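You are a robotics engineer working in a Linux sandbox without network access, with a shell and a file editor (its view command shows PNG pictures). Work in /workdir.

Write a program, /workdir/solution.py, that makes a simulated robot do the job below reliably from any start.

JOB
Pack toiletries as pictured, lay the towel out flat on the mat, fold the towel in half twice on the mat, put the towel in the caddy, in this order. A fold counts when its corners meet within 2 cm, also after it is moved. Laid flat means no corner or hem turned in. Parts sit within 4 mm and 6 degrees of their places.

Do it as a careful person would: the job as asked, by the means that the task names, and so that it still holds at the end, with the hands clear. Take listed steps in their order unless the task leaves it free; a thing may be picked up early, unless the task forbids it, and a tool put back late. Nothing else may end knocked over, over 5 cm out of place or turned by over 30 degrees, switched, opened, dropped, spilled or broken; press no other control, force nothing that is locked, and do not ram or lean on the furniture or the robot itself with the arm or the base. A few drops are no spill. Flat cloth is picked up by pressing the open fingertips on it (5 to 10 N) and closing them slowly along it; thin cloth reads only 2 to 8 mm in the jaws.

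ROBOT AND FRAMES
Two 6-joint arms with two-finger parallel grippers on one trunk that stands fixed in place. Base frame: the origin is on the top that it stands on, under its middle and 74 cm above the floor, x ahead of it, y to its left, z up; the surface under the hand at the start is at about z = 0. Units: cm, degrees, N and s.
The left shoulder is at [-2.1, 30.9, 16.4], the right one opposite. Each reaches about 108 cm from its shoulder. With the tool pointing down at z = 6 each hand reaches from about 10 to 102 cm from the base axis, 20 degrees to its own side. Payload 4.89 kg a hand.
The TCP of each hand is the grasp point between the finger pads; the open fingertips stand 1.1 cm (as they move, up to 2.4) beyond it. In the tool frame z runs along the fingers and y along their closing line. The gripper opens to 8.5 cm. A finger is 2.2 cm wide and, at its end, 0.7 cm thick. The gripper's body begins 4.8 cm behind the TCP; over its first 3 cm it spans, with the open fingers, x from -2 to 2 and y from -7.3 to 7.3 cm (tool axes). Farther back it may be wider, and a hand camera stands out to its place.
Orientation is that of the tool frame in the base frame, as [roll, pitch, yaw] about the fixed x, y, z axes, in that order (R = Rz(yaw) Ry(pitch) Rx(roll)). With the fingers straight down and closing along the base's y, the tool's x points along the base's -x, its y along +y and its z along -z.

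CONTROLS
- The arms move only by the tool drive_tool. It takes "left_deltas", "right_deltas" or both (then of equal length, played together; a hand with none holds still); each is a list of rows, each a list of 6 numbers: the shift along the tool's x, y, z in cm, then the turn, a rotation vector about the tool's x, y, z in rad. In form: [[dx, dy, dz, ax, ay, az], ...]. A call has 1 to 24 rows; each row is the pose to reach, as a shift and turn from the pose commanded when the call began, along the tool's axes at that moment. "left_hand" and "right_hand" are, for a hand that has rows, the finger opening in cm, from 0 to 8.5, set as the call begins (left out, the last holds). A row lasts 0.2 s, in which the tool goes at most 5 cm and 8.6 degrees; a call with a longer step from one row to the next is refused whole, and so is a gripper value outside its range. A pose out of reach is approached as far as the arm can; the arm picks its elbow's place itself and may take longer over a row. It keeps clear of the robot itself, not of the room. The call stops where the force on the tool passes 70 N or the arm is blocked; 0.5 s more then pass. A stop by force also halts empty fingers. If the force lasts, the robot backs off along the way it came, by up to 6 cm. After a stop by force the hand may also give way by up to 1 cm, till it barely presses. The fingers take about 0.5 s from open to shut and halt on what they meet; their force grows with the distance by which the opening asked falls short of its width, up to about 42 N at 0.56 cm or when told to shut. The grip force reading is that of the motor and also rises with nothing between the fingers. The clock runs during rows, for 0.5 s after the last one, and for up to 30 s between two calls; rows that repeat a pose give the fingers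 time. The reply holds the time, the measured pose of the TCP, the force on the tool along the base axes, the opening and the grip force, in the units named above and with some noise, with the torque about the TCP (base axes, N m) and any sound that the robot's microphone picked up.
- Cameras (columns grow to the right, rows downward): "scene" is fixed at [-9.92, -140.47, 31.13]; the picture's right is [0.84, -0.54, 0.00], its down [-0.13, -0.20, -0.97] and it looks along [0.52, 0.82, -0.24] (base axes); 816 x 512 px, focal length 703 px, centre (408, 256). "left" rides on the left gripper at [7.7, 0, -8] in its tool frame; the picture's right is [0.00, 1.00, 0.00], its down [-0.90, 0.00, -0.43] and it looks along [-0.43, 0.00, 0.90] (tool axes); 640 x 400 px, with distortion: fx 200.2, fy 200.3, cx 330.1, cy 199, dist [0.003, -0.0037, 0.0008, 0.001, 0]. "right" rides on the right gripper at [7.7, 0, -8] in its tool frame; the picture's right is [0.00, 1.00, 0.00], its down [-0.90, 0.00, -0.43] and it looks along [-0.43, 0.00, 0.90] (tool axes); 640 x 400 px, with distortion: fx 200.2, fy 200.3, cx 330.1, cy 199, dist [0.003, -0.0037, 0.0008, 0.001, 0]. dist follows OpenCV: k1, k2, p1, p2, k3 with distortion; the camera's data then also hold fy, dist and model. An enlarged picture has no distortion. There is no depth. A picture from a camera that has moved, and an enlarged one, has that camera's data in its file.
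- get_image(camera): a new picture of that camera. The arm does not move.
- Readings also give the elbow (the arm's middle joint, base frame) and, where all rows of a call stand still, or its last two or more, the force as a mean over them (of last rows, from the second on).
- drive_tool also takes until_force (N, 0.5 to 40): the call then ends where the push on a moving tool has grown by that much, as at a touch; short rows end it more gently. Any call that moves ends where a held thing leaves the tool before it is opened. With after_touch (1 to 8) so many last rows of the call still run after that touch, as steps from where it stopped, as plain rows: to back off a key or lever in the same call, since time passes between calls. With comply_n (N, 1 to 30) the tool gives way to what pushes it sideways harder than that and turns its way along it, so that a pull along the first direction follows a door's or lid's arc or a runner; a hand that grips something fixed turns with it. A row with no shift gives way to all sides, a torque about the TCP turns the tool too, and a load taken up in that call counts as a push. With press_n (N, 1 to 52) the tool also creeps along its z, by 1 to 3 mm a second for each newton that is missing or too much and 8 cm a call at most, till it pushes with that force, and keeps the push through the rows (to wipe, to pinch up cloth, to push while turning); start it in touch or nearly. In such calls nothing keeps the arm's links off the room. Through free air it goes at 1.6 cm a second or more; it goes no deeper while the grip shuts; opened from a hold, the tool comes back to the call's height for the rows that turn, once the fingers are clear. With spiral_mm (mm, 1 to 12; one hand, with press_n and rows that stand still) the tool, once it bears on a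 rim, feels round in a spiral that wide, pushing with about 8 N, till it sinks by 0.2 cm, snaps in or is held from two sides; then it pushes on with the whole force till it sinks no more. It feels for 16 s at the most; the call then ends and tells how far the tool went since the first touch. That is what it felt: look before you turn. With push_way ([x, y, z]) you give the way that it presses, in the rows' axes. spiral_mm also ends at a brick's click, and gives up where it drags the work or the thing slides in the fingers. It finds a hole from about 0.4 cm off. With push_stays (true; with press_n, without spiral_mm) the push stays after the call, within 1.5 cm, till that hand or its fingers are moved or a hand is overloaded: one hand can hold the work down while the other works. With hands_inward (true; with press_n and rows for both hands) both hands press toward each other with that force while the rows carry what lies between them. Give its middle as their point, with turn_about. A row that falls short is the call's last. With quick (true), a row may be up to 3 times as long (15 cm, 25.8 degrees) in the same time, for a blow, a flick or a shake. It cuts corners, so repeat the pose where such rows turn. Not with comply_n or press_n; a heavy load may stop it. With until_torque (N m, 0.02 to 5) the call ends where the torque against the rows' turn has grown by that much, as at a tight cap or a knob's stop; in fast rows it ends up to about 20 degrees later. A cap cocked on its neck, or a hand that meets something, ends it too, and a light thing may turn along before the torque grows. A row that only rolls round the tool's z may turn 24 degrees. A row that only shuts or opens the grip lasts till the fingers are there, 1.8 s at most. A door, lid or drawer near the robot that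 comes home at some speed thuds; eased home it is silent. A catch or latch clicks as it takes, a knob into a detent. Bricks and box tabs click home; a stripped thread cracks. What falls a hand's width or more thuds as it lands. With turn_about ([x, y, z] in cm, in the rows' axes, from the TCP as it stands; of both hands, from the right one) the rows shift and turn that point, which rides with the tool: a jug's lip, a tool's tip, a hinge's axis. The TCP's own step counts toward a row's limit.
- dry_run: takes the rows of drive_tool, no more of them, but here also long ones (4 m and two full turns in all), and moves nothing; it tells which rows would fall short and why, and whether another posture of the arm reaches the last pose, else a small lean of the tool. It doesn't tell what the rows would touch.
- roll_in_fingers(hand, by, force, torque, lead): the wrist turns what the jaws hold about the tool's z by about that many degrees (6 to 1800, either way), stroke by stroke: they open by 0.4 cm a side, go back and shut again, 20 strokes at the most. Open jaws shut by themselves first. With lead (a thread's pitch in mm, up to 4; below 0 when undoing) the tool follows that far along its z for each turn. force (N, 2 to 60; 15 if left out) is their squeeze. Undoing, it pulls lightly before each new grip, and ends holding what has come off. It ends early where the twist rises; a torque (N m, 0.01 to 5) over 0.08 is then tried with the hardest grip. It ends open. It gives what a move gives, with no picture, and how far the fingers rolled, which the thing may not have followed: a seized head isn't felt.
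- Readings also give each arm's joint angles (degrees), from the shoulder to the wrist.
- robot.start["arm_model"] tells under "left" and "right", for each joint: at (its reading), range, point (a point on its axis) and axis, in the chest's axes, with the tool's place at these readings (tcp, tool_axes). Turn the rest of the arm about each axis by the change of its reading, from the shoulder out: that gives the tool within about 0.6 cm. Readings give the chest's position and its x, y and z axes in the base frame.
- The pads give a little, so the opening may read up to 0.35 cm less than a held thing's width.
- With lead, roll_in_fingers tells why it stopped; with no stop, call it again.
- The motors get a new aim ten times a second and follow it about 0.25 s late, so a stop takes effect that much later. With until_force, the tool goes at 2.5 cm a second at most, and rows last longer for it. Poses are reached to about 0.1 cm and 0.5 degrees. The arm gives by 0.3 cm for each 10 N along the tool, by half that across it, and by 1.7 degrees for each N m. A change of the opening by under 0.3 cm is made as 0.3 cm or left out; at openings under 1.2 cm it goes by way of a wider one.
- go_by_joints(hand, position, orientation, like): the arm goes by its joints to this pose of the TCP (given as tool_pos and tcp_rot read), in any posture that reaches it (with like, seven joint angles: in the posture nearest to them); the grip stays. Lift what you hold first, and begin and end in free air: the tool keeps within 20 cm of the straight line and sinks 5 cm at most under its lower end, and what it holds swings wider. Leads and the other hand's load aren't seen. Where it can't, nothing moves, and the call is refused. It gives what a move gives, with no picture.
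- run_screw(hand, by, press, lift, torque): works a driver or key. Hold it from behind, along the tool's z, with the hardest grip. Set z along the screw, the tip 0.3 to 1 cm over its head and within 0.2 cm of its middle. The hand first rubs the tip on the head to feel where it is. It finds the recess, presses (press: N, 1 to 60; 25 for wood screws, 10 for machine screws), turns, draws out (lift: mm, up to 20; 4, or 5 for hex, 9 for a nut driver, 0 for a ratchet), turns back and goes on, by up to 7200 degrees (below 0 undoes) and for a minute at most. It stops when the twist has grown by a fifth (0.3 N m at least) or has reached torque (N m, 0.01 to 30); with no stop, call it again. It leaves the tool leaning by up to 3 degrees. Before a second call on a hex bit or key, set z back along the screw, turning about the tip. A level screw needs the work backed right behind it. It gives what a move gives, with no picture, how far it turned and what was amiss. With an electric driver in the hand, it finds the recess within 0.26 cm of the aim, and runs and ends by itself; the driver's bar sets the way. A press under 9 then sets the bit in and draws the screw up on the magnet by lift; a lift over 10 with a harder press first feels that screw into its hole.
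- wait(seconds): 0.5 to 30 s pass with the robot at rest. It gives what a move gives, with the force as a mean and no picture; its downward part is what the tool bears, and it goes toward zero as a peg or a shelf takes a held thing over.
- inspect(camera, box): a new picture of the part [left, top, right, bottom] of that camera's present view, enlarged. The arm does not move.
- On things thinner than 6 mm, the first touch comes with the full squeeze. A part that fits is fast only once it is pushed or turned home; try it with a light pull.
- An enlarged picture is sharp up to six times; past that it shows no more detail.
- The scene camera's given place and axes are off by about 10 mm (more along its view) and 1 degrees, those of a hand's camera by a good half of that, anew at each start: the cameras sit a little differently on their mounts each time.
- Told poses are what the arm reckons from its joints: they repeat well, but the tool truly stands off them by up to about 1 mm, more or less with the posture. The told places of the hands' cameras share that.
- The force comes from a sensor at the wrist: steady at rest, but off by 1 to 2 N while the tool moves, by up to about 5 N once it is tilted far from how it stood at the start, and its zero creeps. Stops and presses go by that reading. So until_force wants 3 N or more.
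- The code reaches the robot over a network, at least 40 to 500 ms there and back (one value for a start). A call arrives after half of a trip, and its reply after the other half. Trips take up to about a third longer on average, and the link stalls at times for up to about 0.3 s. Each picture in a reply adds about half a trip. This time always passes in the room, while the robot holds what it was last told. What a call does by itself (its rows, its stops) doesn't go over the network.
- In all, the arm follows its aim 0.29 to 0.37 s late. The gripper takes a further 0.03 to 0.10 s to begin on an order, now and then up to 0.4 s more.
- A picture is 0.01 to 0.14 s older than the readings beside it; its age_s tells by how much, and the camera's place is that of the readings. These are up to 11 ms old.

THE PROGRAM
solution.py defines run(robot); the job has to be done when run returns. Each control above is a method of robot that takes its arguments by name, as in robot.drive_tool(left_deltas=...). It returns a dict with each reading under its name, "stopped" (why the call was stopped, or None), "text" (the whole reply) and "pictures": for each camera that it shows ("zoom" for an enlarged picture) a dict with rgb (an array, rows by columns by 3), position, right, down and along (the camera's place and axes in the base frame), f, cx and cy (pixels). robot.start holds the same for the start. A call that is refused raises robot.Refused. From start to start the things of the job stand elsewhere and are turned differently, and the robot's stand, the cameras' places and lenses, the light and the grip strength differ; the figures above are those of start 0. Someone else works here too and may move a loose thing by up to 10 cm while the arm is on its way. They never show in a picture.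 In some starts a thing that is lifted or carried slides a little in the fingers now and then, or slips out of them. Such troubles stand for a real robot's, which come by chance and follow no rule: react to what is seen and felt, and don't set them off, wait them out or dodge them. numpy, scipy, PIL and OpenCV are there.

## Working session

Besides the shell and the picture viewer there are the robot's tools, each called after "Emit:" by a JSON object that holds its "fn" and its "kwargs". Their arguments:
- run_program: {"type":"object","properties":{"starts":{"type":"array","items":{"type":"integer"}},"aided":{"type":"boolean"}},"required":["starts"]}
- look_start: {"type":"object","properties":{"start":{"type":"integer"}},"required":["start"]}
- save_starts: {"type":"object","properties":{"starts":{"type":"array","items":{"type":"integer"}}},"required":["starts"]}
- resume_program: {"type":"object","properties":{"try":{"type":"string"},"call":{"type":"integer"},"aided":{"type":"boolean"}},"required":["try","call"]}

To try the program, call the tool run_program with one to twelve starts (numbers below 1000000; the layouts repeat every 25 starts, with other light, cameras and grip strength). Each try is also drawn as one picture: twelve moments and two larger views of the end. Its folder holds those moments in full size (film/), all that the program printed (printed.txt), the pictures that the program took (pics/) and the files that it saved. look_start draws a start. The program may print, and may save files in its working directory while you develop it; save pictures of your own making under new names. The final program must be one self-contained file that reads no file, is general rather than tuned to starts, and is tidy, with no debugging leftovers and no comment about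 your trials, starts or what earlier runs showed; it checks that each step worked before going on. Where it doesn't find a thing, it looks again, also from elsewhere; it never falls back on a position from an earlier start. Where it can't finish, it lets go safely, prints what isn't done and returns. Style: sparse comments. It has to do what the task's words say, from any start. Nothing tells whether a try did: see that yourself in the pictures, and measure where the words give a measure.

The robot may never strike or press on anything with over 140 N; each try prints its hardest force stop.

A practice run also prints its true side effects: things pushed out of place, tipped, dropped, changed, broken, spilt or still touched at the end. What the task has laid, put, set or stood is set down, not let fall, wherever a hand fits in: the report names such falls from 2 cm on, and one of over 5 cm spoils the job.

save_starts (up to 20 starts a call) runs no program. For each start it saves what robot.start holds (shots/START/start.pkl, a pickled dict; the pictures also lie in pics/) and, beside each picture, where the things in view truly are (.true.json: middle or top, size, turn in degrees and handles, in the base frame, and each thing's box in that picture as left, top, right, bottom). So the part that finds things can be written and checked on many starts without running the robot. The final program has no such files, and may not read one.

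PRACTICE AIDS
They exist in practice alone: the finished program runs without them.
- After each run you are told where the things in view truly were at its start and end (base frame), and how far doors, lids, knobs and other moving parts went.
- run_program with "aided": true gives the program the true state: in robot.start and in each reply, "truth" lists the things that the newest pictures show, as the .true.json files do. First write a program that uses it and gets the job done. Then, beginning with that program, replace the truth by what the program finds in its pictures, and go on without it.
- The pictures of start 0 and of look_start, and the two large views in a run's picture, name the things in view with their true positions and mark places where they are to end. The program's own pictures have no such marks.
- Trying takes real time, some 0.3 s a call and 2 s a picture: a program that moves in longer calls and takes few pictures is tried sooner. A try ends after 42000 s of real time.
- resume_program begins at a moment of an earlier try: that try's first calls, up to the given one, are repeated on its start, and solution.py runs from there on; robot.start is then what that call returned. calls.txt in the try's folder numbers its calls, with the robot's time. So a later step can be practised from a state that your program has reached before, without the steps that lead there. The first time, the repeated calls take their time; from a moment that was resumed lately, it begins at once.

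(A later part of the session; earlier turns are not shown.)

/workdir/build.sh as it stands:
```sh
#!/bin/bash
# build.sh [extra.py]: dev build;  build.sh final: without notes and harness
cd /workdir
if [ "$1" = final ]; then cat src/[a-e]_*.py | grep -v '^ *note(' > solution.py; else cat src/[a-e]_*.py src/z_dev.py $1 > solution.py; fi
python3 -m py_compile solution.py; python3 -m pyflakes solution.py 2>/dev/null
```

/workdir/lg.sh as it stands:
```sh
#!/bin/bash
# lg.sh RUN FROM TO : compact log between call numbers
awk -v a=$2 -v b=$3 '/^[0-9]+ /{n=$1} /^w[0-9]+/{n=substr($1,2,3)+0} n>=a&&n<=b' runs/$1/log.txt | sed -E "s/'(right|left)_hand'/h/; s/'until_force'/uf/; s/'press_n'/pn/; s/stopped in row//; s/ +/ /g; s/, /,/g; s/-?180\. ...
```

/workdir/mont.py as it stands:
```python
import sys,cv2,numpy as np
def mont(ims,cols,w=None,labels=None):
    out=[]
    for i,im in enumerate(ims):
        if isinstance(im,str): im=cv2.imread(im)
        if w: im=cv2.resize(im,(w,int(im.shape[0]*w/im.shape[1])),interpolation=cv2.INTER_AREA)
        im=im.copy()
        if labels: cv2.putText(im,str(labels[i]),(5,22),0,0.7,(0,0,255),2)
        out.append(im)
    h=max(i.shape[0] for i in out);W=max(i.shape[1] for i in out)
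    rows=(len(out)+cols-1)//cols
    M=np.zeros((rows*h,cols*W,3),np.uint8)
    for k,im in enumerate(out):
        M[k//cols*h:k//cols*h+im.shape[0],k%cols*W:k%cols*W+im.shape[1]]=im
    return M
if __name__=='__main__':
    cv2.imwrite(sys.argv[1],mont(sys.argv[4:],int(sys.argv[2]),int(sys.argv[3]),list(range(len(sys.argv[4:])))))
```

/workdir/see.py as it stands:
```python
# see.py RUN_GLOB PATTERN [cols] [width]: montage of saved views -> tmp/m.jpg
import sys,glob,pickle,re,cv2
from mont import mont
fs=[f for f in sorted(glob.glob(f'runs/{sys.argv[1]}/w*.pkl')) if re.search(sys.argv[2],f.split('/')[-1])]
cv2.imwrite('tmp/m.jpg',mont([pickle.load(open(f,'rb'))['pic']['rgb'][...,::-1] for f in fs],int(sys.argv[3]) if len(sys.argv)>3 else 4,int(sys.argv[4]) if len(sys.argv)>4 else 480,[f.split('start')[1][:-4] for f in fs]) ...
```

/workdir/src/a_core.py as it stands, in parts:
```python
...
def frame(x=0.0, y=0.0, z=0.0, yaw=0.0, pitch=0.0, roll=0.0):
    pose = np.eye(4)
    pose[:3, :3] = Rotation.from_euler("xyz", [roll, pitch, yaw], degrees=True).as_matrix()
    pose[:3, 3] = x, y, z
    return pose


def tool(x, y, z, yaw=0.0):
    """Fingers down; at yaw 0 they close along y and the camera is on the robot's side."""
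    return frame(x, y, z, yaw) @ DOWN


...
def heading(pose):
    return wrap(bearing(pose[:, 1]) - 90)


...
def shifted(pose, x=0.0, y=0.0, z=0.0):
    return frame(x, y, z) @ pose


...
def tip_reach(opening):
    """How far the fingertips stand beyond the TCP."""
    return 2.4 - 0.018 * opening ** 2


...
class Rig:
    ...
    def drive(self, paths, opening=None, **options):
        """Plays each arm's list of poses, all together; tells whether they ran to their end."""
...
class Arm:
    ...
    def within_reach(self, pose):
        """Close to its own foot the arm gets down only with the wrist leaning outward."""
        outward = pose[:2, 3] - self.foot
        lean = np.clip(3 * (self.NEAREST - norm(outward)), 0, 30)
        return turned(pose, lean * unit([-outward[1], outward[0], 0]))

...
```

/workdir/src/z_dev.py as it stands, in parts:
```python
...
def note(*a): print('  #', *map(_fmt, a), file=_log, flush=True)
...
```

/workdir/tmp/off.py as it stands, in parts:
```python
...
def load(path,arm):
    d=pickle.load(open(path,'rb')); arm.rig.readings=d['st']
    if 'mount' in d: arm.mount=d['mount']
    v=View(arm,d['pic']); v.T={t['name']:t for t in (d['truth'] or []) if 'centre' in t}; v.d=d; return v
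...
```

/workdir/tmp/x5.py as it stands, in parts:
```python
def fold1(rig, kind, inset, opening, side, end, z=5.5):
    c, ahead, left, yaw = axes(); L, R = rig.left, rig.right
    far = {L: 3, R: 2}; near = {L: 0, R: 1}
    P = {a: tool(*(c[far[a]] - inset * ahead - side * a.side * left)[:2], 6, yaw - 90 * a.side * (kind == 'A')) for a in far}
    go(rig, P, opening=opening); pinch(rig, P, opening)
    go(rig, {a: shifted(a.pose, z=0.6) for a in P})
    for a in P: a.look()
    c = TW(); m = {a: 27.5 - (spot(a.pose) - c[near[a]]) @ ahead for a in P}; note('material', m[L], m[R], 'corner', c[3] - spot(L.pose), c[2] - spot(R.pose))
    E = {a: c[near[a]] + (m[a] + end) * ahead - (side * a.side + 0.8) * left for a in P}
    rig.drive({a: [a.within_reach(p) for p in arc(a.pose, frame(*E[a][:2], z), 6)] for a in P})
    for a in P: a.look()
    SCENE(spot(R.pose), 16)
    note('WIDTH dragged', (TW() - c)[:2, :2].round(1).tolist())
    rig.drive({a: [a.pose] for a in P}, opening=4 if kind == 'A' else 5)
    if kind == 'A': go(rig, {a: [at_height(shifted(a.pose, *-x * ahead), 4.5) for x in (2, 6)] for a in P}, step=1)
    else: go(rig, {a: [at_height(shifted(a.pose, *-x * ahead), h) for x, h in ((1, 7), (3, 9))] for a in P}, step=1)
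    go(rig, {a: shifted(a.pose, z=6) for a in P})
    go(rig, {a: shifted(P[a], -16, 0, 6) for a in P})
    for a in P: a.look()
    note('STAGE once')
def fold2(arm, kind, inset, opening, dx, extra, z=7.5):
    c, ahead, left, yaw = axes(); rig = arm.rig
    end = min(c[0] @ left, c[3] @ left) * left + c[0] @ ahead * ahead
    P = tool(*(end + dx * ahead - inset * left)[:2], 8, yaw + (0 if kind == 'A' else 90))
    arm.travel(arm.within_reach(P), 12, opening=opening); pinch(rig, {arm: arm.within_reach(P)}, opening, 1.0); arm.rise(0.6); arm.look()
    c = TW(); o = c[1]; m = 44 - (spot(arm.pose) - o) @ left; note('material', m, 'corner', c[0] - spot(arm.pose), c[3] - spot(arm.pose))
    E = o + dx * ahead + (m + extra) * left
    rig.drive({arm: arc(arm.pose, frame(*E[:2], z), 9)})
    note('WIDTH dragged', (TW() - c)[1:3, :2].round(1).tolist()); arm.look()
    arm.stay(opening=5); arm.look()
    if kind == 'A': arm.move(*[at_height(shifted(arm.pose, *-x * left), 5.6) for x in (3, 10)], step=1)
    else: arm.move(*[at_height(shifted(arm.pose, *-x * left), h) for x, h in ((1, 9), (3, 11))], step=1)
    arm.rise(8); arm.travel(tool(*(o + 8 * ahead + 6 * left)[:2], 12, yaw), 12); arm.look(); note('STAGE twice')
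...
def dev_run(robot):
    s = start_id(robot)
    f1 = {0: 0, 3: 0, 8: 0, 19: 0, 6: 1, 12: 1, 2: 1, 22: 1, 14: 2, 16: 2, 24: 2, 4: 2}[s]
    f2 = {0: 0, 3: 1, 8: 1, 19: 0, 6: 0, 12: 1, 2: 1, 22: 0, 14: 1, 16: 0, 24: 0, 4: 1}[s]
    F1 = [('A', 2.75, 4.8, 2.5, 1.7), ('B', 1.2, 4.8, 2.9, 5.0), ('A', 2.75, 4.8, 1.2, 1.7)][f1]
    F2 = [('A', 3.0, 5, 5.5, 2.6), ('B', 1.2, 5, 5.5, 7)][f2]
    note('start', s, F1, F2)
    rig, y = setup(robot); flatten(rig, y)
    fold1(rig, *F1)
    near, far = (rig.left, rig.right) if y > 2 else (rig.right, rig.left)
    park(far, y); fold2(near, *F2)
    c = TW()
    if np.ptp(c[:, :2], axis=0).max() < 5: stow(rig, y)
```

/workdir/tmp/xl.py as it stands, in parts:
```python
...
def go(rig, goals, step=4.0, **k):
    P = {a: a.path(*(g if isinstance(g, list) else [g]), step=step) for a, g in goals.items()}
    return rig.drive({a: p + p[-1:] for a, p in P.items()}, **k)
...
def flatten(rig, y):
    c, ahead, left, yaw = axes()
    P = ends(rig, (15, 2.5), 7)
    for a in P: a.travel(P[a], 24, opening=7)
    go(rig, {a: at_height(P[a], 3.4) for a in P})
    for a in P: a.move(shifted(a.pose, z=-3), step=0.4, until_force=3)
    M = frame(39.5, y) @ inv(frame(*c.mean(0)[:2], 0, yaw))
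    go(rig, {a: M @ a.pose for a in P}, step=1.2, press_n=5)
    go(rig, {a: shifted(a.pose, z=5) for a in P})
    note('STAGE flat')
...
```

View /workdir/tmp/m.jpg

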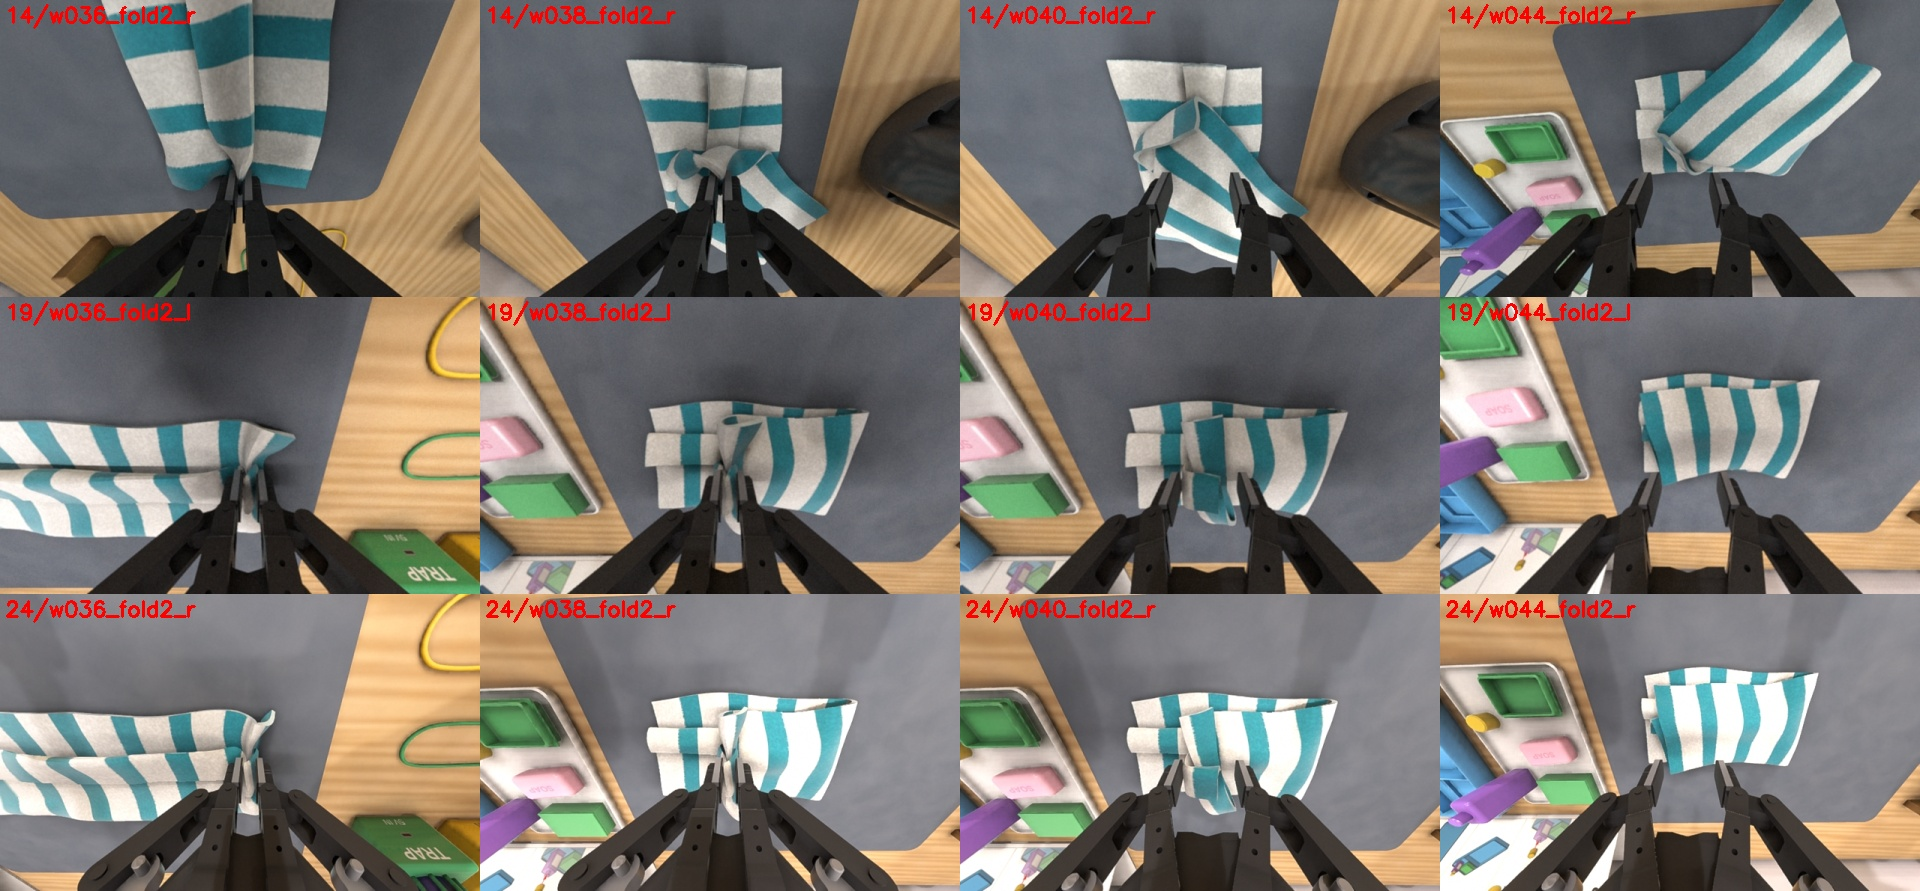

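```bash
cd /workdir && sed -i 's/M = frame(39.5, y)/M = frame(42, y)/' tmp/xl.py && python3 - <<'EOF'
s=open('tmp/x5.py').read()
a=s.index("    rig.drive({a: [a.pose] for a in P}, opening=4 if"); b=s.index("    go(rig, {a: shifted(a.pose, z=6) for a in P})")
s=s[:a]+'''    tip = lambda a, x, h, o: a.within_reach(tool(*(E[a] + (x - m[a] - end) * ahead)[:2], h, heading(P[a]))) @ frame(0, -a.side * o / 2, -tip_reach(o))
    if sweep == 1:
        rig.drive({a: [a.pose] for a in P}, opening=5.5)
        go(rig, {a: [tip(a, x, 1.4, 5.5) for x in (m[a] + end + 2.5, 2.5)] for a in P}, step=0.8)
    else:
        rig.drive({a: [a.pose] for a in P}, opening=4)
        go(rig, {a: tip(a, 11, 6, 4) for a in P})
        go(rig, {a: tip(a, 11, 5, 0) for a in P}, opening=0)
        go(rig, {a: [tip(a, x, h, 0) for x, h in ((11, 1.9), (9, 1.4), (3.2, 1.4))] for a in P}, step=0.8)
'''+s[b:]
s=s.replace("side, end, z=5.5):","side, end, sweep, z=5.5):")
s=s.replace("*-x * left), 5.6) for x in (3, 10)]","*-x * left), 5.2) for x in (1, 9)]")
a=s.index("    f1 = {0"); b=s.index("    note('start'")
s=s[:a]+'''    F1 = ('A', 2.75, 4.8, 2.5, 1.7, 1 + (s in (6, 12, 2, 22)))
    F2 = ('A', 3.0, 5, 5.5 if s in (0, 3, 6, 12) else 3.5, 2.6)
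'''+s[b:]
open('tmp/x5.py','w').write(s)
EOF
./build.sh "tmp/ids.py tmp/xl.py tmp/x5.py"; cat > sm.sh <<'EOF'
python3 st.py $1 | grep -v -E "^==" | tr '\n' ' ' | sed 's/# start/\n/g; s/  */ /g; s/# WIDTH//g; s/pinch//g; s/# material/m/g; s/\[ /[/g; s/ \]/]/g'; echo
EOF
chmod +x sm.sh
```

```text
(no output)
```

Emit:
{"fn": "run_program", "kwargs": {"starts": [0,3,8,19,6,12,2,22], "aided": true}}

```text
start 0: the program ran to its end; ended at 96 s after 44 calls; force stops 0; side effects: none; picture: runs/030_start0/film.png
truly, at the start (base frame, cm): caddy middle [29.3, -91.4, 1.6], turned -90.0 degrees; soap dish middle [29.2, -68.5, 1.3], turned -92.0 degrees; pink soap middle [37.7, -68.8, 1.6], turned -87.0 degrees; travel shampoo middle [43.5, -77.0, 5.1], turned -2.0 degrees; soap dish lid middle [46.0, -69.0, 1.5], turned -92.0 degrees; shampoo cap middle [32.5, -76.7, 1.3], turned 88.0 degrees; towel middle [33.1, -20.4, 0.4], its own corners [[21.3, 3.8, 0.3], [17.3, -40.1, 0.5], [44.6, -43.6, 0.4], [48.3, -0.3, 0.3]], 100% lying open; mat top [38.5, -33.0, 0.2], turned -90.0 degrees; caddy top [24.6, -91.4, 0.4], turned -90.0 degrees; mosquito trap middle [47.0, 4.5, 6.8], turned -90.0 degrees; emergency lantern middle [47.3, 16.4, 7.5], turned -90.0 degrees; white toiletry tray middle [37.6, -71.3, 0.6], turned -92.0 degrees; green lead middle [32.0, 13.8, 0.2]; wifi router middle [48.1, 27.8, 7.3], turned -90.0 degrees; yellow lead middle [22.5, 10.3, 0.2]
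truly, at the end (base frame, cm): caddy middle [29.3, -91.4, 1.6], turned -90.0 degrees; soap dish middle [29.2, -68.5, 1.3], turned -92.0 degrees; pink soap middle [37.7, -68.8, 1.6], turned -87.0 degrees; travel shampoo middle [43.5, -77.0, 5.1], turned -2.0 degrees; soap dish lid middle [46.0, -69.0, 1.5], turned -92.0 degrees; shampoo cap middle [32.5, -76.7, 1.3], turned 88.0 degrees; towel middle [34.8, -39.2, 1.6], its own corners [[22.0, -34.2, 0.4], [27.8, -53.2, 0.5], [33.2, -53.3, 3.8], [38.5, -49.3, 3.7]], 36% lying open; mat top [38.5, -33.0, 0.2], turned -90.0 degrees; caddy top [24.6, -91.4, 0.4], turned -90.0 degrees; white toiletry tray middle [37.6, -71.3, 0.6], turned -92.0 degrees; charging chart middle [63.9, 39.0, 18.7], turned -90.0 degrees; battery pack middle [47.1, 61.2, 6.9], turned -90.0 degrees; wifi router middle [48.1, 27.8, 7.3], turned -90.0 degrees; green small plug middle [34.2, 28.5, 0.5], turned 0.0 degrees; green wide plug middle [29.8, 28.6, 0.5], turned 0.0 degrees; yellow small plug middle [24.7, 24.2, 0.6], turned 0.0 degrees

start 3: the program ran to its end; ended at 116 s after 62 calls; force stops 0; side effects: none; picture: runs/030_start3/film.png
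truly, at the start (base frame, cm): caddy middle [36.1, -41.2, 1.6], turned -90.0 degrees; soap dish middle [32.0, -18.7, 1.3], turned -90.0 degrees; pink soap middle [40.5, -18.7, 1.6], turned -85.0 degrees; travel shampoo middle [46.5, -26.8, 5.1], turned 0.0 degrees; soap dish lid middle [48.8, -18.7, 1.5], turned -90.0 degrees; shampoo cap middle [35.5, -26.8, 1.3], turned 90.0 degrees; towel middle [37.9, 29.8, 0.4], its own corners [[21.7, 51.1, 1.0], [26.3, 7.3, 0.4], [53.8, 9.3, 0.4], [48.1, 50.4, 0.3]], 100% lying open; mat top [38.5, 17.0, 0.2], turned -90.0 degrees; caddy top [31.4, -41.2, 0.4], turned -90.0 degrees; caddy leaflet middle [64.6, -32.0, 13.3], turned -90.0 degrees; white toiletry tray middle [40.5, -21.2, 0.6], turned -90.0 degrees
truly, at the end (base frame, cm): caddy middle [36.1, -41.2, 1.6], turned -90.0 degrees; soap dish middle [32.0, -18.7, 1.3], turned -90.0 degrees; pink soap middle [40.5, -18.7, 1.6], turned -85.0 degrees; travel shampoo middle [46.5, -26.8, 5.1], turned 0.0 degrees; soap dish lid middle [48.8, -18.7, 1.5], turned -90.0 degrees; shampoo cap middle [35.5, -26.8, 1.3], turned 90.0 degrees; towel middle [30.2, -41.7, 1.9], its own corners [[39.6, -47.4, 2.4], [39.8, -48.1, 0.7], [39.9, -49.0, 1.3], [40.9, -46.8, 1.8]], 25% lying open; mat top [38.5, 17.0, 0.2], turned -90.0 degrees; caddy top [31.4, -41.2, 0.4], turned -90.0 degrees; white toiletry tray middle [40.5, -21.2, 0.6], turned -90.0 degrees; emergency lantern middle [47.3, 66.4, 7.5], turned -90.0 degrees; mosquito trap middle [46.6, 55.2, 6.8], turned -94.0 degrees; wifi router middle [48.1, 77.8, 7.3], turned -90.0 degrees; green lead middle [32.0, 63.8, 0.2]; caddy leaflet middle [64.6, -32.0, 13.3], turned -90.0 degrees; green small plug middle [34.2,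 78.5, 0.5], turned 0.0 degrees

start 8: the program ran to its end; ended at 87 s after 44 calls; force stops 0; side effects: none; picture: runs/030_start8/film.png
truly, at the start (base frame, cm): caddy middle [31.1, -61.9, 1.6], turned -94.0 degrees; soap dish middle [31.5, -38.5, 1.3], turned -90.0 degrees; pink soap middle [40.0, -38.5, 1.6], turned -85.0 degrees; travel shampoo middle [46.0, -46.6, 5.1], turned 0.0 degrees; soap dish lid middle [48.3, -38.5, 1.5], turned -90.0 degrees; shampoo cap middle [35.0, -46.6, 1.3], turned 90.0 degrees; towel middle [37.8, 10.8, 0.5], its own corners [[23.0, 33.2, 1.0], [25.0, -10.7, 0.4], [52.3, -10.6, 0.4], [48.9, 29.9, 1.5]], 99% lying open; mat top [38.5, -3.0, 0.2], turned -90.0 degrees; caddy top [26.4, -61.5, 0.4], turned -94.0 degrees; mosquito trap middle [47.0, 34.5, 6.8], turned -90.0 degrees
truly, at the end (base frame, cm): caddy middle [31.1, -61.9, 1.6], turned -94.0 degrees; soap dish middle [31.5, -38.5, 1.3], turned -90.0 degrees; pink soap middle [40.0, -38.5, 1.6], turned -85.0 degrees; travel shampoo middle [46.0, -46.6, 5.1], turned 0.0 degrees; soap dish lid middle [48.3, -38.5, 1.5], turned -90.0 degrees; shampoo cap middle [35.0, -46.6, 1.3], turned 90.0 degrees; towel middle [36.5, -11.9, 1.6], its own corners [[32.9, -22.9, 2.0], [30.8, -23.3, 0.4], [30.1, -23.5, 1.2], [36.8, -22.7, 1.8]], 27% lying open; mat top [38.5, -3.0, 0.2], turned -90.0 degrees; caddy top [26.4, -61.5, 0.4], turned -94.0 degrees; white toiletry tray middle [40.0, -41.0, 0.6], turned -90.0 degrees; emergency lantern middle [47.3, 46.4, 7.5], turned -90.0 degrees; mosquito trap middle [47.0, 34.5, 6.8], turned -90.0 degrees; green lead middle [32.0, 43.8, 0.2]; yellow lead middle [22.5, 40.3, 0.2]; charging chart middle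 [63.8, 69.0, 18.7], turned -90.0 degrees; caddy leaflet middle [64.6, -52.0, 13.3], turned -90.0 degrees

start 19: the program ran to its end; ended at 93 s after 44 calls; force stops 0; side effects: none; picture: runs/030_start19/film.png
truly, at the start (base frame, cm): caddy middle [36.5, -37.1, 1.6], turned -92.0 degrees; soap dish middle [22.2, -14.2, 1.3], turned -87.0 degrees; pink soap middle [30.7, -13.8, 1.6], turned -82.0 degrees; travel shampoo middle [37.1, -21.6, 5.1], turned 3.0 degrees; soap dish lid middle [39.0, -13.4, 1.5], turned -87.0 degrees; shampoo cap middle [26.1, -22.1, 1.3], turned 93.0 degrees; towel middle [37.0, 34.7, 0.5], its own corners [[17.9, 53.5, 0.3], [27.9, 11.3, 0.4], [54.9, 16.2, 0.4], [44.6, 54.8, 2.0]], 100% lying open; mat top [38.5, 22.0, 0.2], turned -90.0 degrees; caddy top [31.8, -36.9, 0.4], turned -92.0 degrees; caddy leaflet middle [64.6, -27.0, 13.3], turned -90.0 degrees; white toiletry tray middle [30.8, -16.3, 0.6], turned -87.0 degrees; mosquito trap middle [47.0, 59.5, 6.8], turned -90.0 degrees
truly, at the end (base frame, cm): caddy middle [36.5, -37.1, 1.6], turned -92.0 degrees; soap dish middle [22.2, -14.2, 1.3], turned -87.0 degrees; pink soap middle [30.7, -13.8, 1.6], turned -82.0 degrees; travel shampoo middle [37.1, -21.6, 5.1], turned 3.0 degrees; soap dish lid middle [39.0, -13.4, 1.5], turned -87.0 degrees; shampoo cap middle [26.1, -22.1, 1.3], turned 93.0 degrees; towel middle [35.8, 16.1, 1.9], its own corners [[28.7, 8.2, 1.8], [29.9, 3.7, 0.5], [33.9, 3.5, 3.1], [39.0, 9.3, 6.3]], 26% lying open; caddy top [31.8, -36.9, 0.4], turned -92.0 degrees; white toiletry tray middle [30.8, -16.3, 0.6], turned -87.0 degrees; caddy leaflet middle [64.6, -27.0, 13.3], turned -90.0 degrees

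start 6: the program ran to its end; ended at 118 s after 64 calls; force stops 0; side effects: none; picture: runs/030_start6/film.png
truly, at the start (base frame, cm): caddy middle [34.5, -92.2, 1.6], turned -89.0 degrees; soap dish middle [30.7, -69.4, 1.3], turned -89.0 degrees; pink soap middle [39.2, -69.3, 1.6], turned -84.0 degrees; travel shampoo middle [45.3, -77.4, 5.1], turned 1.0 degrees; soap dish lid middle [47.5, -69.3, 1.5], turned -89.0 degrees; shampoo cap middle [34.3, -77.5, 1.3], turned 91.0 degrees; towel middle [34.6, -21.3, 0.4], its own corners [[21.6, 2.2, 1.0], [19.6, -41.8, 0.4], [47.1, -44.2, 0.4], [49.1, -0.2, 0.3]], 100% lying open; mat top [38.5, -33.0, 0.2], turned -90.0 degrees; caddy top [29.8, -92.3, 0.4], turned -89.0 degrees; mosquito trap middle [47.0, 4.5, 6.8], turned -90.0 degrees; emergency lantern middle [47.3, 16.4, 7.5], turned -90.0 degrees; green lead middle [32.0, 13.8, 0.2]; yellow lead middle [22.5, 10.3, 0.2]; wifi router middle [48.1, 27.8, 7.3], turned -90.0 degrees; white toiletry tray middle [39.2, -71.8, 0.6], turned -89.0 degrees; green small plug middle [34.2, 28.5, 0.5], turned 0.0 degrees
truly, at the end (base frame, cm): caddy middle [34.5, -92.2, 1.6], turned -89.0 degrees; soap dish middle [30.7, -69.4, 1.3], turned -89.0 degrees; pink soap middle [39.2, -69.3, 1.6], turned -84.0 degrees; travel shampoo middle [45.3, -77.4, 5.1], turned 1.0 degrees; soap dish lid middle [47.5, -69.3, 1.5], turned -89.0 degrees; shampoo cap middle [34.3, -77.5, 1.3], turned 91.0 degrees; towel middle [29.2, -93.0, 1.7], its own corners [[38.7, -98.4, 3.0], [36.7, -97.6, 0.6], [40.1, -99.0, 1.8], [39.8, -97.6, 2.8]], 27% lying open; mat top [38.5, -33.0, 0.2], turned -90.0 degrees; caddy top [29.8, -92.3, 0.4], turned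 -89.0 degrees; white toiletry tray middle [39.2, -71.8, 0.6], turned -89.0 degrees; charging chart middle [63.9, 39.0, 18.7], turned -90.0 degrees; caddy leaflet middle [64.6, -82.0, 13.3], turned -90.0 degrees; wifi router middle [48.1, 27.8, 7.3], turned -90.0 degrees; green small plug middle [34.2, 28.5, 0.5], turned 0.0 degrees; green wide plug middle [29.8, 28.7, 0.5], turned 0.0 degrees; yellow small plug middle [24.7, 24.2, 0.6], turned 0.0 degrees

start 12: the program ran to its end; ended at 135 s after 64 calls; force stops 0; side effects: none; picture: runs/030_start12/film.png
truly, at the start (base frame, cm): caddy middle [36.4, -41.8, 1.6], turned -88.0 degrees; soap dish middle [30.2, -18.6, 1.3], turned -90.0 degrees; pink soap middle [38.7, -18.6, 1.6], turned -85.0 degrees; travel shampoo middle [44.7, -26.7, 5.1], turned 0.0 degrees; soap dish lid middle [47.0, -18.6, 1.5], turned -90.0 degrees; shampoo cap middle [33.7, -26.7, 1.3], turned 90.0 degrees; towel middle [33.6, 30.9, 0.4], its own corners [[20.7, 54.5, 0.3], [18.6, 10.4, 0.4], [46.0, 8.0, 0.4], [47.7, 51.7, 0.2]], 100% lying open; mat top [38.5, 17.0, 0.2], turned -90.0 degrees; caddy top [31.7, -42.0, 0.4], turned -88.0 degrees; caddy leaflet middle [64.6, -32.0, 13.3], turned -90.0 degrees; white toiletry tray middle [38.7, -21.1, 0.6], turned -90.0 degrees
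truly, at the end (base frame, cm): caddy middle [36.4, -41.8, 1.6], turned -88.0 degrees; soap dish middle [30.2, -18.6, 1.3], turned -90.0 degrees; pink soap middle [38.7, -18.6, 1.6], turned -85.0 degrees; travel shampoo middle [44.7, -26.7, 5.1], turned 0.0 degrees; soap dish lid middle [47.0, -18.6, 1.5], turned -90.0 degrees; shampoo cap middle [33.7, -26.7, 1.3], turned 90.0 degrees; towel middle [33.0, -42.4, 2.1], its own corners [[42.7, -48.7, 1.3], [32.9, -47.9, 0.7], [37.0, -48.5, 0.7], [44.1, -47.0, 0.7]], 24% lying open; mat top [38.5, 17.0, 0.2], turned -90.0 degrees; caddy top [31.7, -42.0, 0.4], turned -88.0 degrees; white toiletry tray middle [38.7, -21.1, 0.6], turned -90.0 degrees; emergency lantern middle [47.3, 66.4, 7.5], turned -90.0 degrees; mosquito trap middle [46.2, 55.2, 6.8], turned -93.0 degrees; green lead middle [32.0, 63.8, 0.2]; caddy leaflet middle [64.6, -32.0, 13.3], turned -90.0 degrees; charging chart middle [63.9, 89.0, 18.7], turned -90.0 degrees

start 2: the program ran to its end; ended at 84 s after 46 calls; force stops 0; side effects: none; picture: runs/030_start2/film.png
truly, at the start (base frame, cm): caddy middle [32.4, -62.6, 1.6], turned -88.0 degrees; soap dish middle [29.8, -39.4, 1.3], turned -90.0 degrees; pink soap middle [38.3, -39.4, 1.6], turned -85.0 degrees; travel shampoo middle [44.3, -47.5, 5.1], turned 0.0 degrees; soap dish lid middle [46.6, -39.4, 1.5], turned -90.0 degrees; shampoo cap middle [33.3, -47.5, 1.3], turned 90.0 degrees; towel middle [38.0, 10.5, 0.4], its own corners [[29.3, 35.7, 0.7], [20.0, -7.4, 0.4], [46.8, -14.0, 0.4], [54.9, 29.1, 1.0]], 100% lying open; mat top [38.5, -3.0, 0.2], turned -90.0 degrees; caddy top [27.7, -62.7, 0.4], turned -88.0 degrees
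truly, at the end (base frame, cm): caddy middle [32.4, -62.6, 1.6], turned -88.0 degrees; soap dish middle [29.8, -39.4, 1.3], turned -90.0 degrees; pink soap middle [38.3, -39.4, 1.6], turned -85.0 degrees; travel shampoo middle [44.3, -47.5, 5.1], turned 0.0 degrees; soap dish lid middle [46.6, -39.4, 1.5], turned -90.0 degrees; shampoo cap middle [33.3, -47.5, 1.3], turned 90.0 degrees; towel middle [35.5, -11.3, 1.5], its own corners [[27.4, -12.5, 3.8], [29.7, -22.0, 0.5], [29.5, -22.5, 1.2], [29.7, -19.1, 5.5]], 29% lying open; mat top [38.5, -3.0, 0.2], turned -90.0 degrees; emergency lantern middle [47.3, 46.4, 7.5], turned -90.0 degrees; white toiletry tray middle [38.3, -41.9, 0.6], turned -90.0 degrees; mosquito trap middle [46.3, 34.7, 6.8], turned -84.0 degrees; green lead middle [32.0, 43.8, 0.2]; yellow lead middle [22.5, 40.3, 0.2]; charging chart middle [63.8, 69.0, 18.7], turned -90.0 degrees; caddy leaflet middle [64.6, -52.0, 13.3], turned -90.0 degrees

start 22: the program ran to its end; ended at 122 s after 64 calls; force stops 0; side effects: none; picture: runs/030_start22/film.png
truly, at the start (base frame, cm): caddy middle [33.6, -51.5, 1.6], turned -89.0 degrees; soap dish middle [27.7, -28.7, 1.3], turned -88.0 degrees; pink soap middle [36.2, -28.4, 1.6], turned -83.0 degrees; travel shampoo middle [42.4, -36.4, 5.1], turned 2.0 degrees; soap dish lid middle [44.5, -28.2, 1.5], turned -88.0 degrees; shampoo cap middle [31.4, -36.7, 1.3], turned 92.0 degrees; towel middle [37.8, 19.6, 0.4], its own corners [[24.6, 42.9, 0.8], [23.2, -1.1, 0.4], [50.7, -3.1, 0.4], [50.7, 39.8, 1.3]], 100% lying open; mat top [38.5, 7.0, 0.2], turned -90.0 degrees; caddy top [28.9, -51.6, 0.4], turned -89.0 degrees; caddy leaflet middle [64.6, -42.0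, 13.3], turned -90.0 degrees; white toiletry tray middle [36.3, -30.9, 0.6], turned -88.0 degrees; mosquito trap middle [46.9, 44.6, 6.8], turned -91.0 degrees
truly, at the end (base frame, cm): caddy middle [33.6, -51.5, 1.6], turned -89.0 degrees; soap dish middle [27.7, -28.7, 1.3], turned -88.0 degrees; pink soap middle [36.2, -28.4, 1.6], turned -83.0 degrees; travel shampoo middle [42.4, -36.4, 5.1], turned 2.0 degrees; soap dish lid middle [44.5, -28.2, 1.5], turned -88.0 degrees; shampoo cap middle [31.4, -36.7, 1.3], turned 92.0 degrees; towel middle [28.3, -52.7, 2.0], its own corners [[38.3, -58.8, 1.6], [28.5, -56.9, 0.7], [39.1, -58.0, 0.7], [39.9, -57.0, 1.2]], 25% lying open; caddy top [28.9, -51.6, 0.4], turned -89.0 degrees; white toiletry tray middle [36.3, -30.9, 0.6], turned -88.0 degrees; emergency lantern middle [47.3, 56.4, 7.5], turned -90.0 degrees; mosquito trap middle [46.9, 44.6, 6.8], turned -91.0 degrees; wifi router middle [48.1, 67.8, 7.3], turned -90.0 degrees; green lead middle [32.0, 53.8, 0.2]; green small plug middle [34.2, 68.5, 0.5], turned 0.0 degrees; caddy leaflet middle [64.6, -42.0, 13.3], turned -90.0 degrees; charging chart middle [63.9, 79.0, 18.7], turned -90.0 degrees
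```

```bash
cd /workdir && ./sm.sh 030 | sed -E "s/\('A[^)]*\) \('A[^)]*\)//; s/corner \[[^]]*\] \[[^]]*\]//g; s/m in caddy.*//"; python3 see.py '030_start*' 'w0(2[89]|3[01])_fold1' 4 480
```

```text
 0  10 flat yaw 0.5 mid [41.8 -32.8] 1.0 1.0 15  l o=0.41 15  r o=0.41 m 5.52 5.02   dragged [[0.0, -0.1], [0.0, 0.0]] 27 once c3-c0 [5.9 -0.2 2.8] c2-c1 [5. -0.9 3.2] 3.7 0.5 34  r o=0.78 m 6.18   dragged [[0.0, 0.0], [-1.2, 0.1]] 43 twice c0 [-5.8 19. -0.1] c2 [5.4 -0.1 3.3] c3 [10.7 3.9 3.2] max 22.4 5.6 0.36 
 2  10 flat yaw -0.2 mid [42. -2.4] 0.8 1.0 15  l o=0.44 15  r o=0.44 m 5.19 5.11   dragged [[0.0, 0.0], [-0.1, 0.0]] 29 once c3-c0 [0.3 -1.7 1.3] c2-c1 [-0.2 -0.6 1.] 1.8 0.53 36  r o=0.68 m 6.88   dragged [[0.0, 0.0], [0.0, 0.0]] 45 twice c0 [-2.3 9.5 3.3] c2 [-0.2 -0.5 0.7] c3 [0. 2.9 5.] max 10.2 5.9 0.29 
 3  10 flat yaw 0.4 mid [41.8 17.9] 1.0 0.99 15  l o=0.45 15  r o=0.45 m 5.60 5.01   dragged [[0.0, 0.0], [0.1, 0.0]] 27 once c3-c0 [0.2 -0.8 1.] c2-c1 [-0.9 0.1 0.9] 1.9 0.53 34  l o=0.93 m 6.14   dragged [[0.0, 0.1], [0.0, 0.0]] 43 twice c0 [0.3 0.4 1.7] c2 [-0.8 0. 0.8] c3 [1.2 -1.2 1.1] max 2.3 3.8 0.27 49  r o=1.88 51 hang c0 [1.2 -2.4 3.5] c2 [-0.9 -0.9 1.5] c3 [1.5 -2.4 0.7] max 2.8 31.0 0.1 61 stowed c0 [-0.2 0.7 1.7] c2 [0.1 -0.9 0.6] c3 [1.1 1.3 1.1] max 2.4 4.5 0.25 
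 6  10 flat yaw 0.1 mid [41.9 -32.9] 0.7 1.0 15  l o=0.43 15  r o=0.6 m 5.16 4.93   dragged [[0.0, 0.0], [0.0, 0.0]] 29 once c3-c0 [0.1 -1.1 1.1] c2-c1 [-0.6 0. 1.] 2.0 0.53 36  r o=0.96 m 6.00   dragged [[0.0, 0.1], [0.0, 0.1]] 45 twice c0 [-0.3 1. 1.8] c2 [-0.6 0. 0.7] c3 [0.5 -0.4 1.2] max 1.6 3.8 0.28 51  r o=1.97 53 hang c0 [-0.3 -1.7 4.8] c2 [-0.9 -1.4 1.4] c3 [0.2 -1.6 2.2] max 1.7 31.4 0.08 63 stowed c0 [2. -0.8 2.4] c2 [3.4 -1.4 1.2] c3 [3.1 0. 2.2] max 3.7 3.8 0.27 
 8  10 flat yaw 0.3 mid [41.9 -2.2] 0.9 1.0 15  l o=0.4 15  r o=0.44 m 5.50 5.08   dragged [[-0.1, 0.0], [0.0, 0.0]] 27 once c3-c0 [7.1 0.4 2.2] c2-c1 [2.2 -0.1 3.4] 3.9 0.51 34  r o=0.79 m 5.65   dragged [[0.0, 0.0], [0.0, 0.0]] 43 twice c0 [2.1 0.4 1.6] c2 [-0.7 -0.2 0.8] c3 [6. 0.6 1.4] max 6.7 4.5 0.27 
 12  10 flat yaw 0.3 mid [41.7 17.8] 0.8 1.0 15  l o=0.45 15  r o=0.58 m 5.52 4.84   dragged [[0.0, 0.0], [-0.1, 0.0]] 29 once c3-c0 [0.2 -1.8 1.2] c2-c1 [0.1 -0.6 0.8] 1.8 0.53 36  l o=0.77 m 6.37   dragged [[0.0, 0.0], [0.0, 0.0]] 45 twice c0 [-0.4 1.5 1.9] c2 [0.1 -0.5 0.6] c3 [0.7 -0.6 1.2] max 2.4 3.6 0.28 51  r o=1.57 53 hang c0 [-0.3 -1.6 4.8] c2 [-0.2 -1.6 1.4] c3 [0.3 -1.9 1.9] max 1.9 31.0 0.1 63 stowed c0 [9.8 -0.8 0.7] c2 [4.1 -0.6 0.] c3 [11.2 0.9 0.] max 11.2 5.5 0.24 
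 19  10 flat yaw 0.8 mid [41.8 23.1] 1.1 1.0 15  l o=0.44 15  r o=0.48 m 5.62 5.10   dragged [[-0.3, -0.1], [0.0, 0.0]] 27 once c3-c0 [7.5 -0.1 1.1] c2-c1 [3.9 -0.3 2.8] 4.3 0.5 34  l o=0.64 m 6.86   dragged [[0.0, 0.0], [-1.3, 0.0]] 43 twice c0 [-1.2 4.5 1.3] c2 [4. -0.2 2.6] c3 [9.1 5.6 5.8] max 10.7 6.3 0.26 
 22  10 flat yaw -0.1 mid [42. 7.3] 1.0 1.0 15  l o=0.44 15  r o=0.44 m 5.55 5.16   dragged [[0.0, 0.0], [0.0, 0.0]] 29 once c3-c0 [0.6 -1.2 1.3] c2-c1 [-0.3 0. 1.2] 1.8 0.51 36  l o=0.8 m 6.20   dragged [[0.0, 0.0], [0.0, -0.1]] 45 twice c0 [-0.8 0.9 1.8] c2 [-0.4 0. 0.8] c3 [0.3 -0.9 1.1] max 2.1 4.4 0.28 51  r o=1.8 53 hang c0 [-0.2 -2.2 4.8] c2 [-0.4 -1.6 1.9] c3 [0.2 -2. 1.7] max 2.2 31.4 0.09 63 stowed c0 [9.8 -1.9 0.9] c2 [10.6 -1.1 0.] c3 [11.4 -0.1 0.5] max 11.4 5.0 0.25 
16
```

View /workdir/tmp/m.jpg

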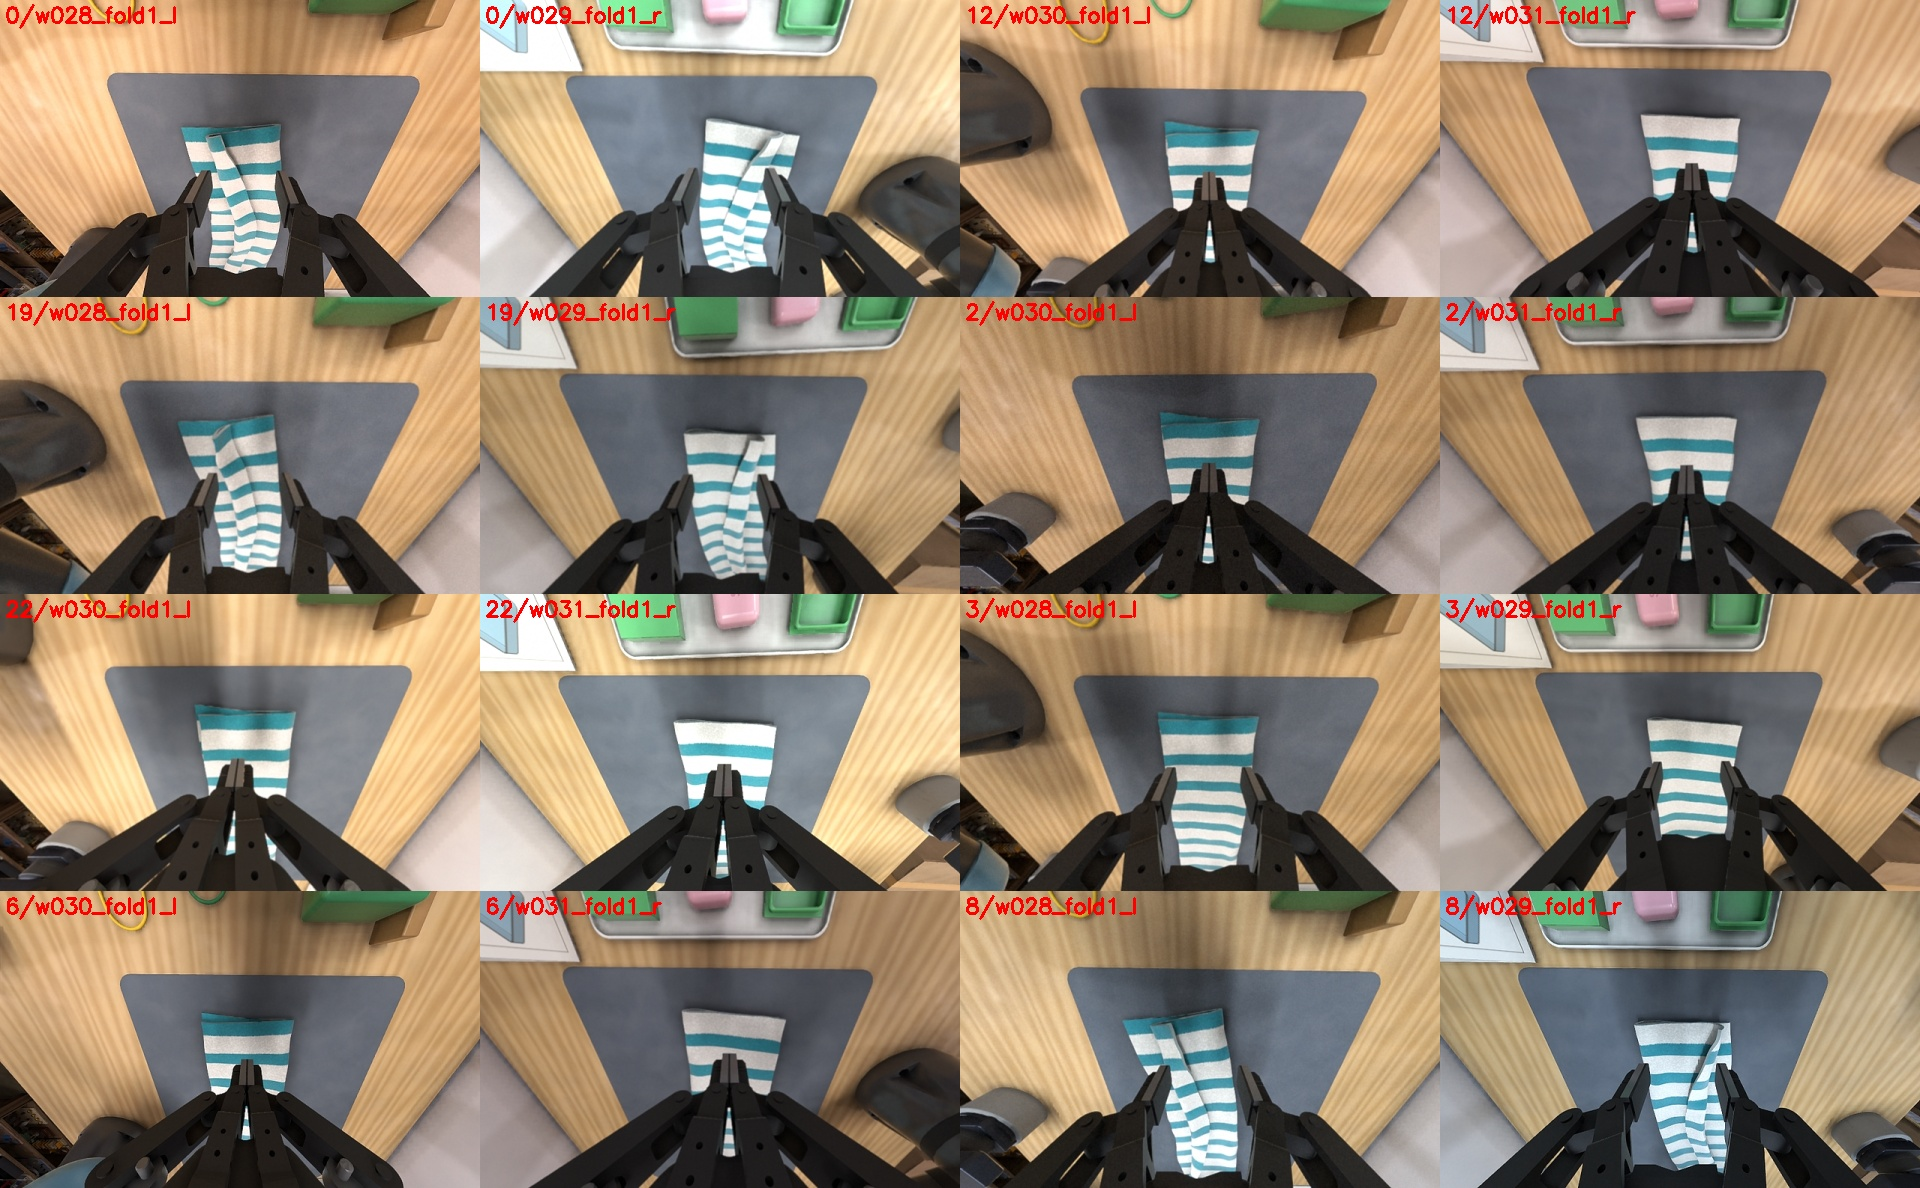

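```bash
cd /workdir; python3 - <<'EOF'
import glob,pickle,cv2
from mont import mont
fs=[f for s in (3,6,12,22) for f in sorted(glob.glob(f'runs/030_start{s}/w*.pkl'))[-5:]]
cv2.imwrite('tmp/m.jpg',mont([pickle.load(open(f,'rb'))['pic']['rgb'][...,::-1] for f in fs],5,400,[f.split('start')[1][:-4] for f in fs]))
EOF
for s in 2 6 12 22; do ./lg.sh 030_start$s 23 28 100 | grep towel | awk '{print $3,$4}' | sed -E 's/^\[\[[^]]*\],\[[^]]*\],//' | tr '\n' ' '; echo; done
```

```text
[38.9,-24.5,1.7],[39.2,18.0,1.7]] 2.8 [32.7,-24.6,2.2],[32.7,18.0,1.5]] 2.8 [30.1,-24.7,1.5],[30.2,18.2,1.8]] 1.8 
[37.8,-54.8,2.0],[38.6,-11.5,1.6]] 4.0 [38.0,-54.7,2.0],[38.6,-11.5,1.6]] 4.2 [32.4,-54.4,1.8],[32.4,-11.8,2.0]] 2.8 [29.4,-54.3,1.5],[29.8,-11.7,1.6]] 2.0 
[36.4,-4.5,3.0],[38.4,38.8,1.6]] 3.3 [35.7,-4.6,3.6],[38.4,38.8,1.6]] 3.6 [30.1,-4.6,1.3],[32.6,38.2,1.7]] 2.7 [30.1,-4.6,1.3],[30.1,38.4,1.7]] 1.8 
[39.4,-14.6,1.6],[39.0,28.6,1.7]] 3.7 [33.0,-14.2,1.7],[33.0,28.5,2.1]] 2.8 [30.3,-14.3,1.6],[30.7,28.6,1.8]] 1.8 
```

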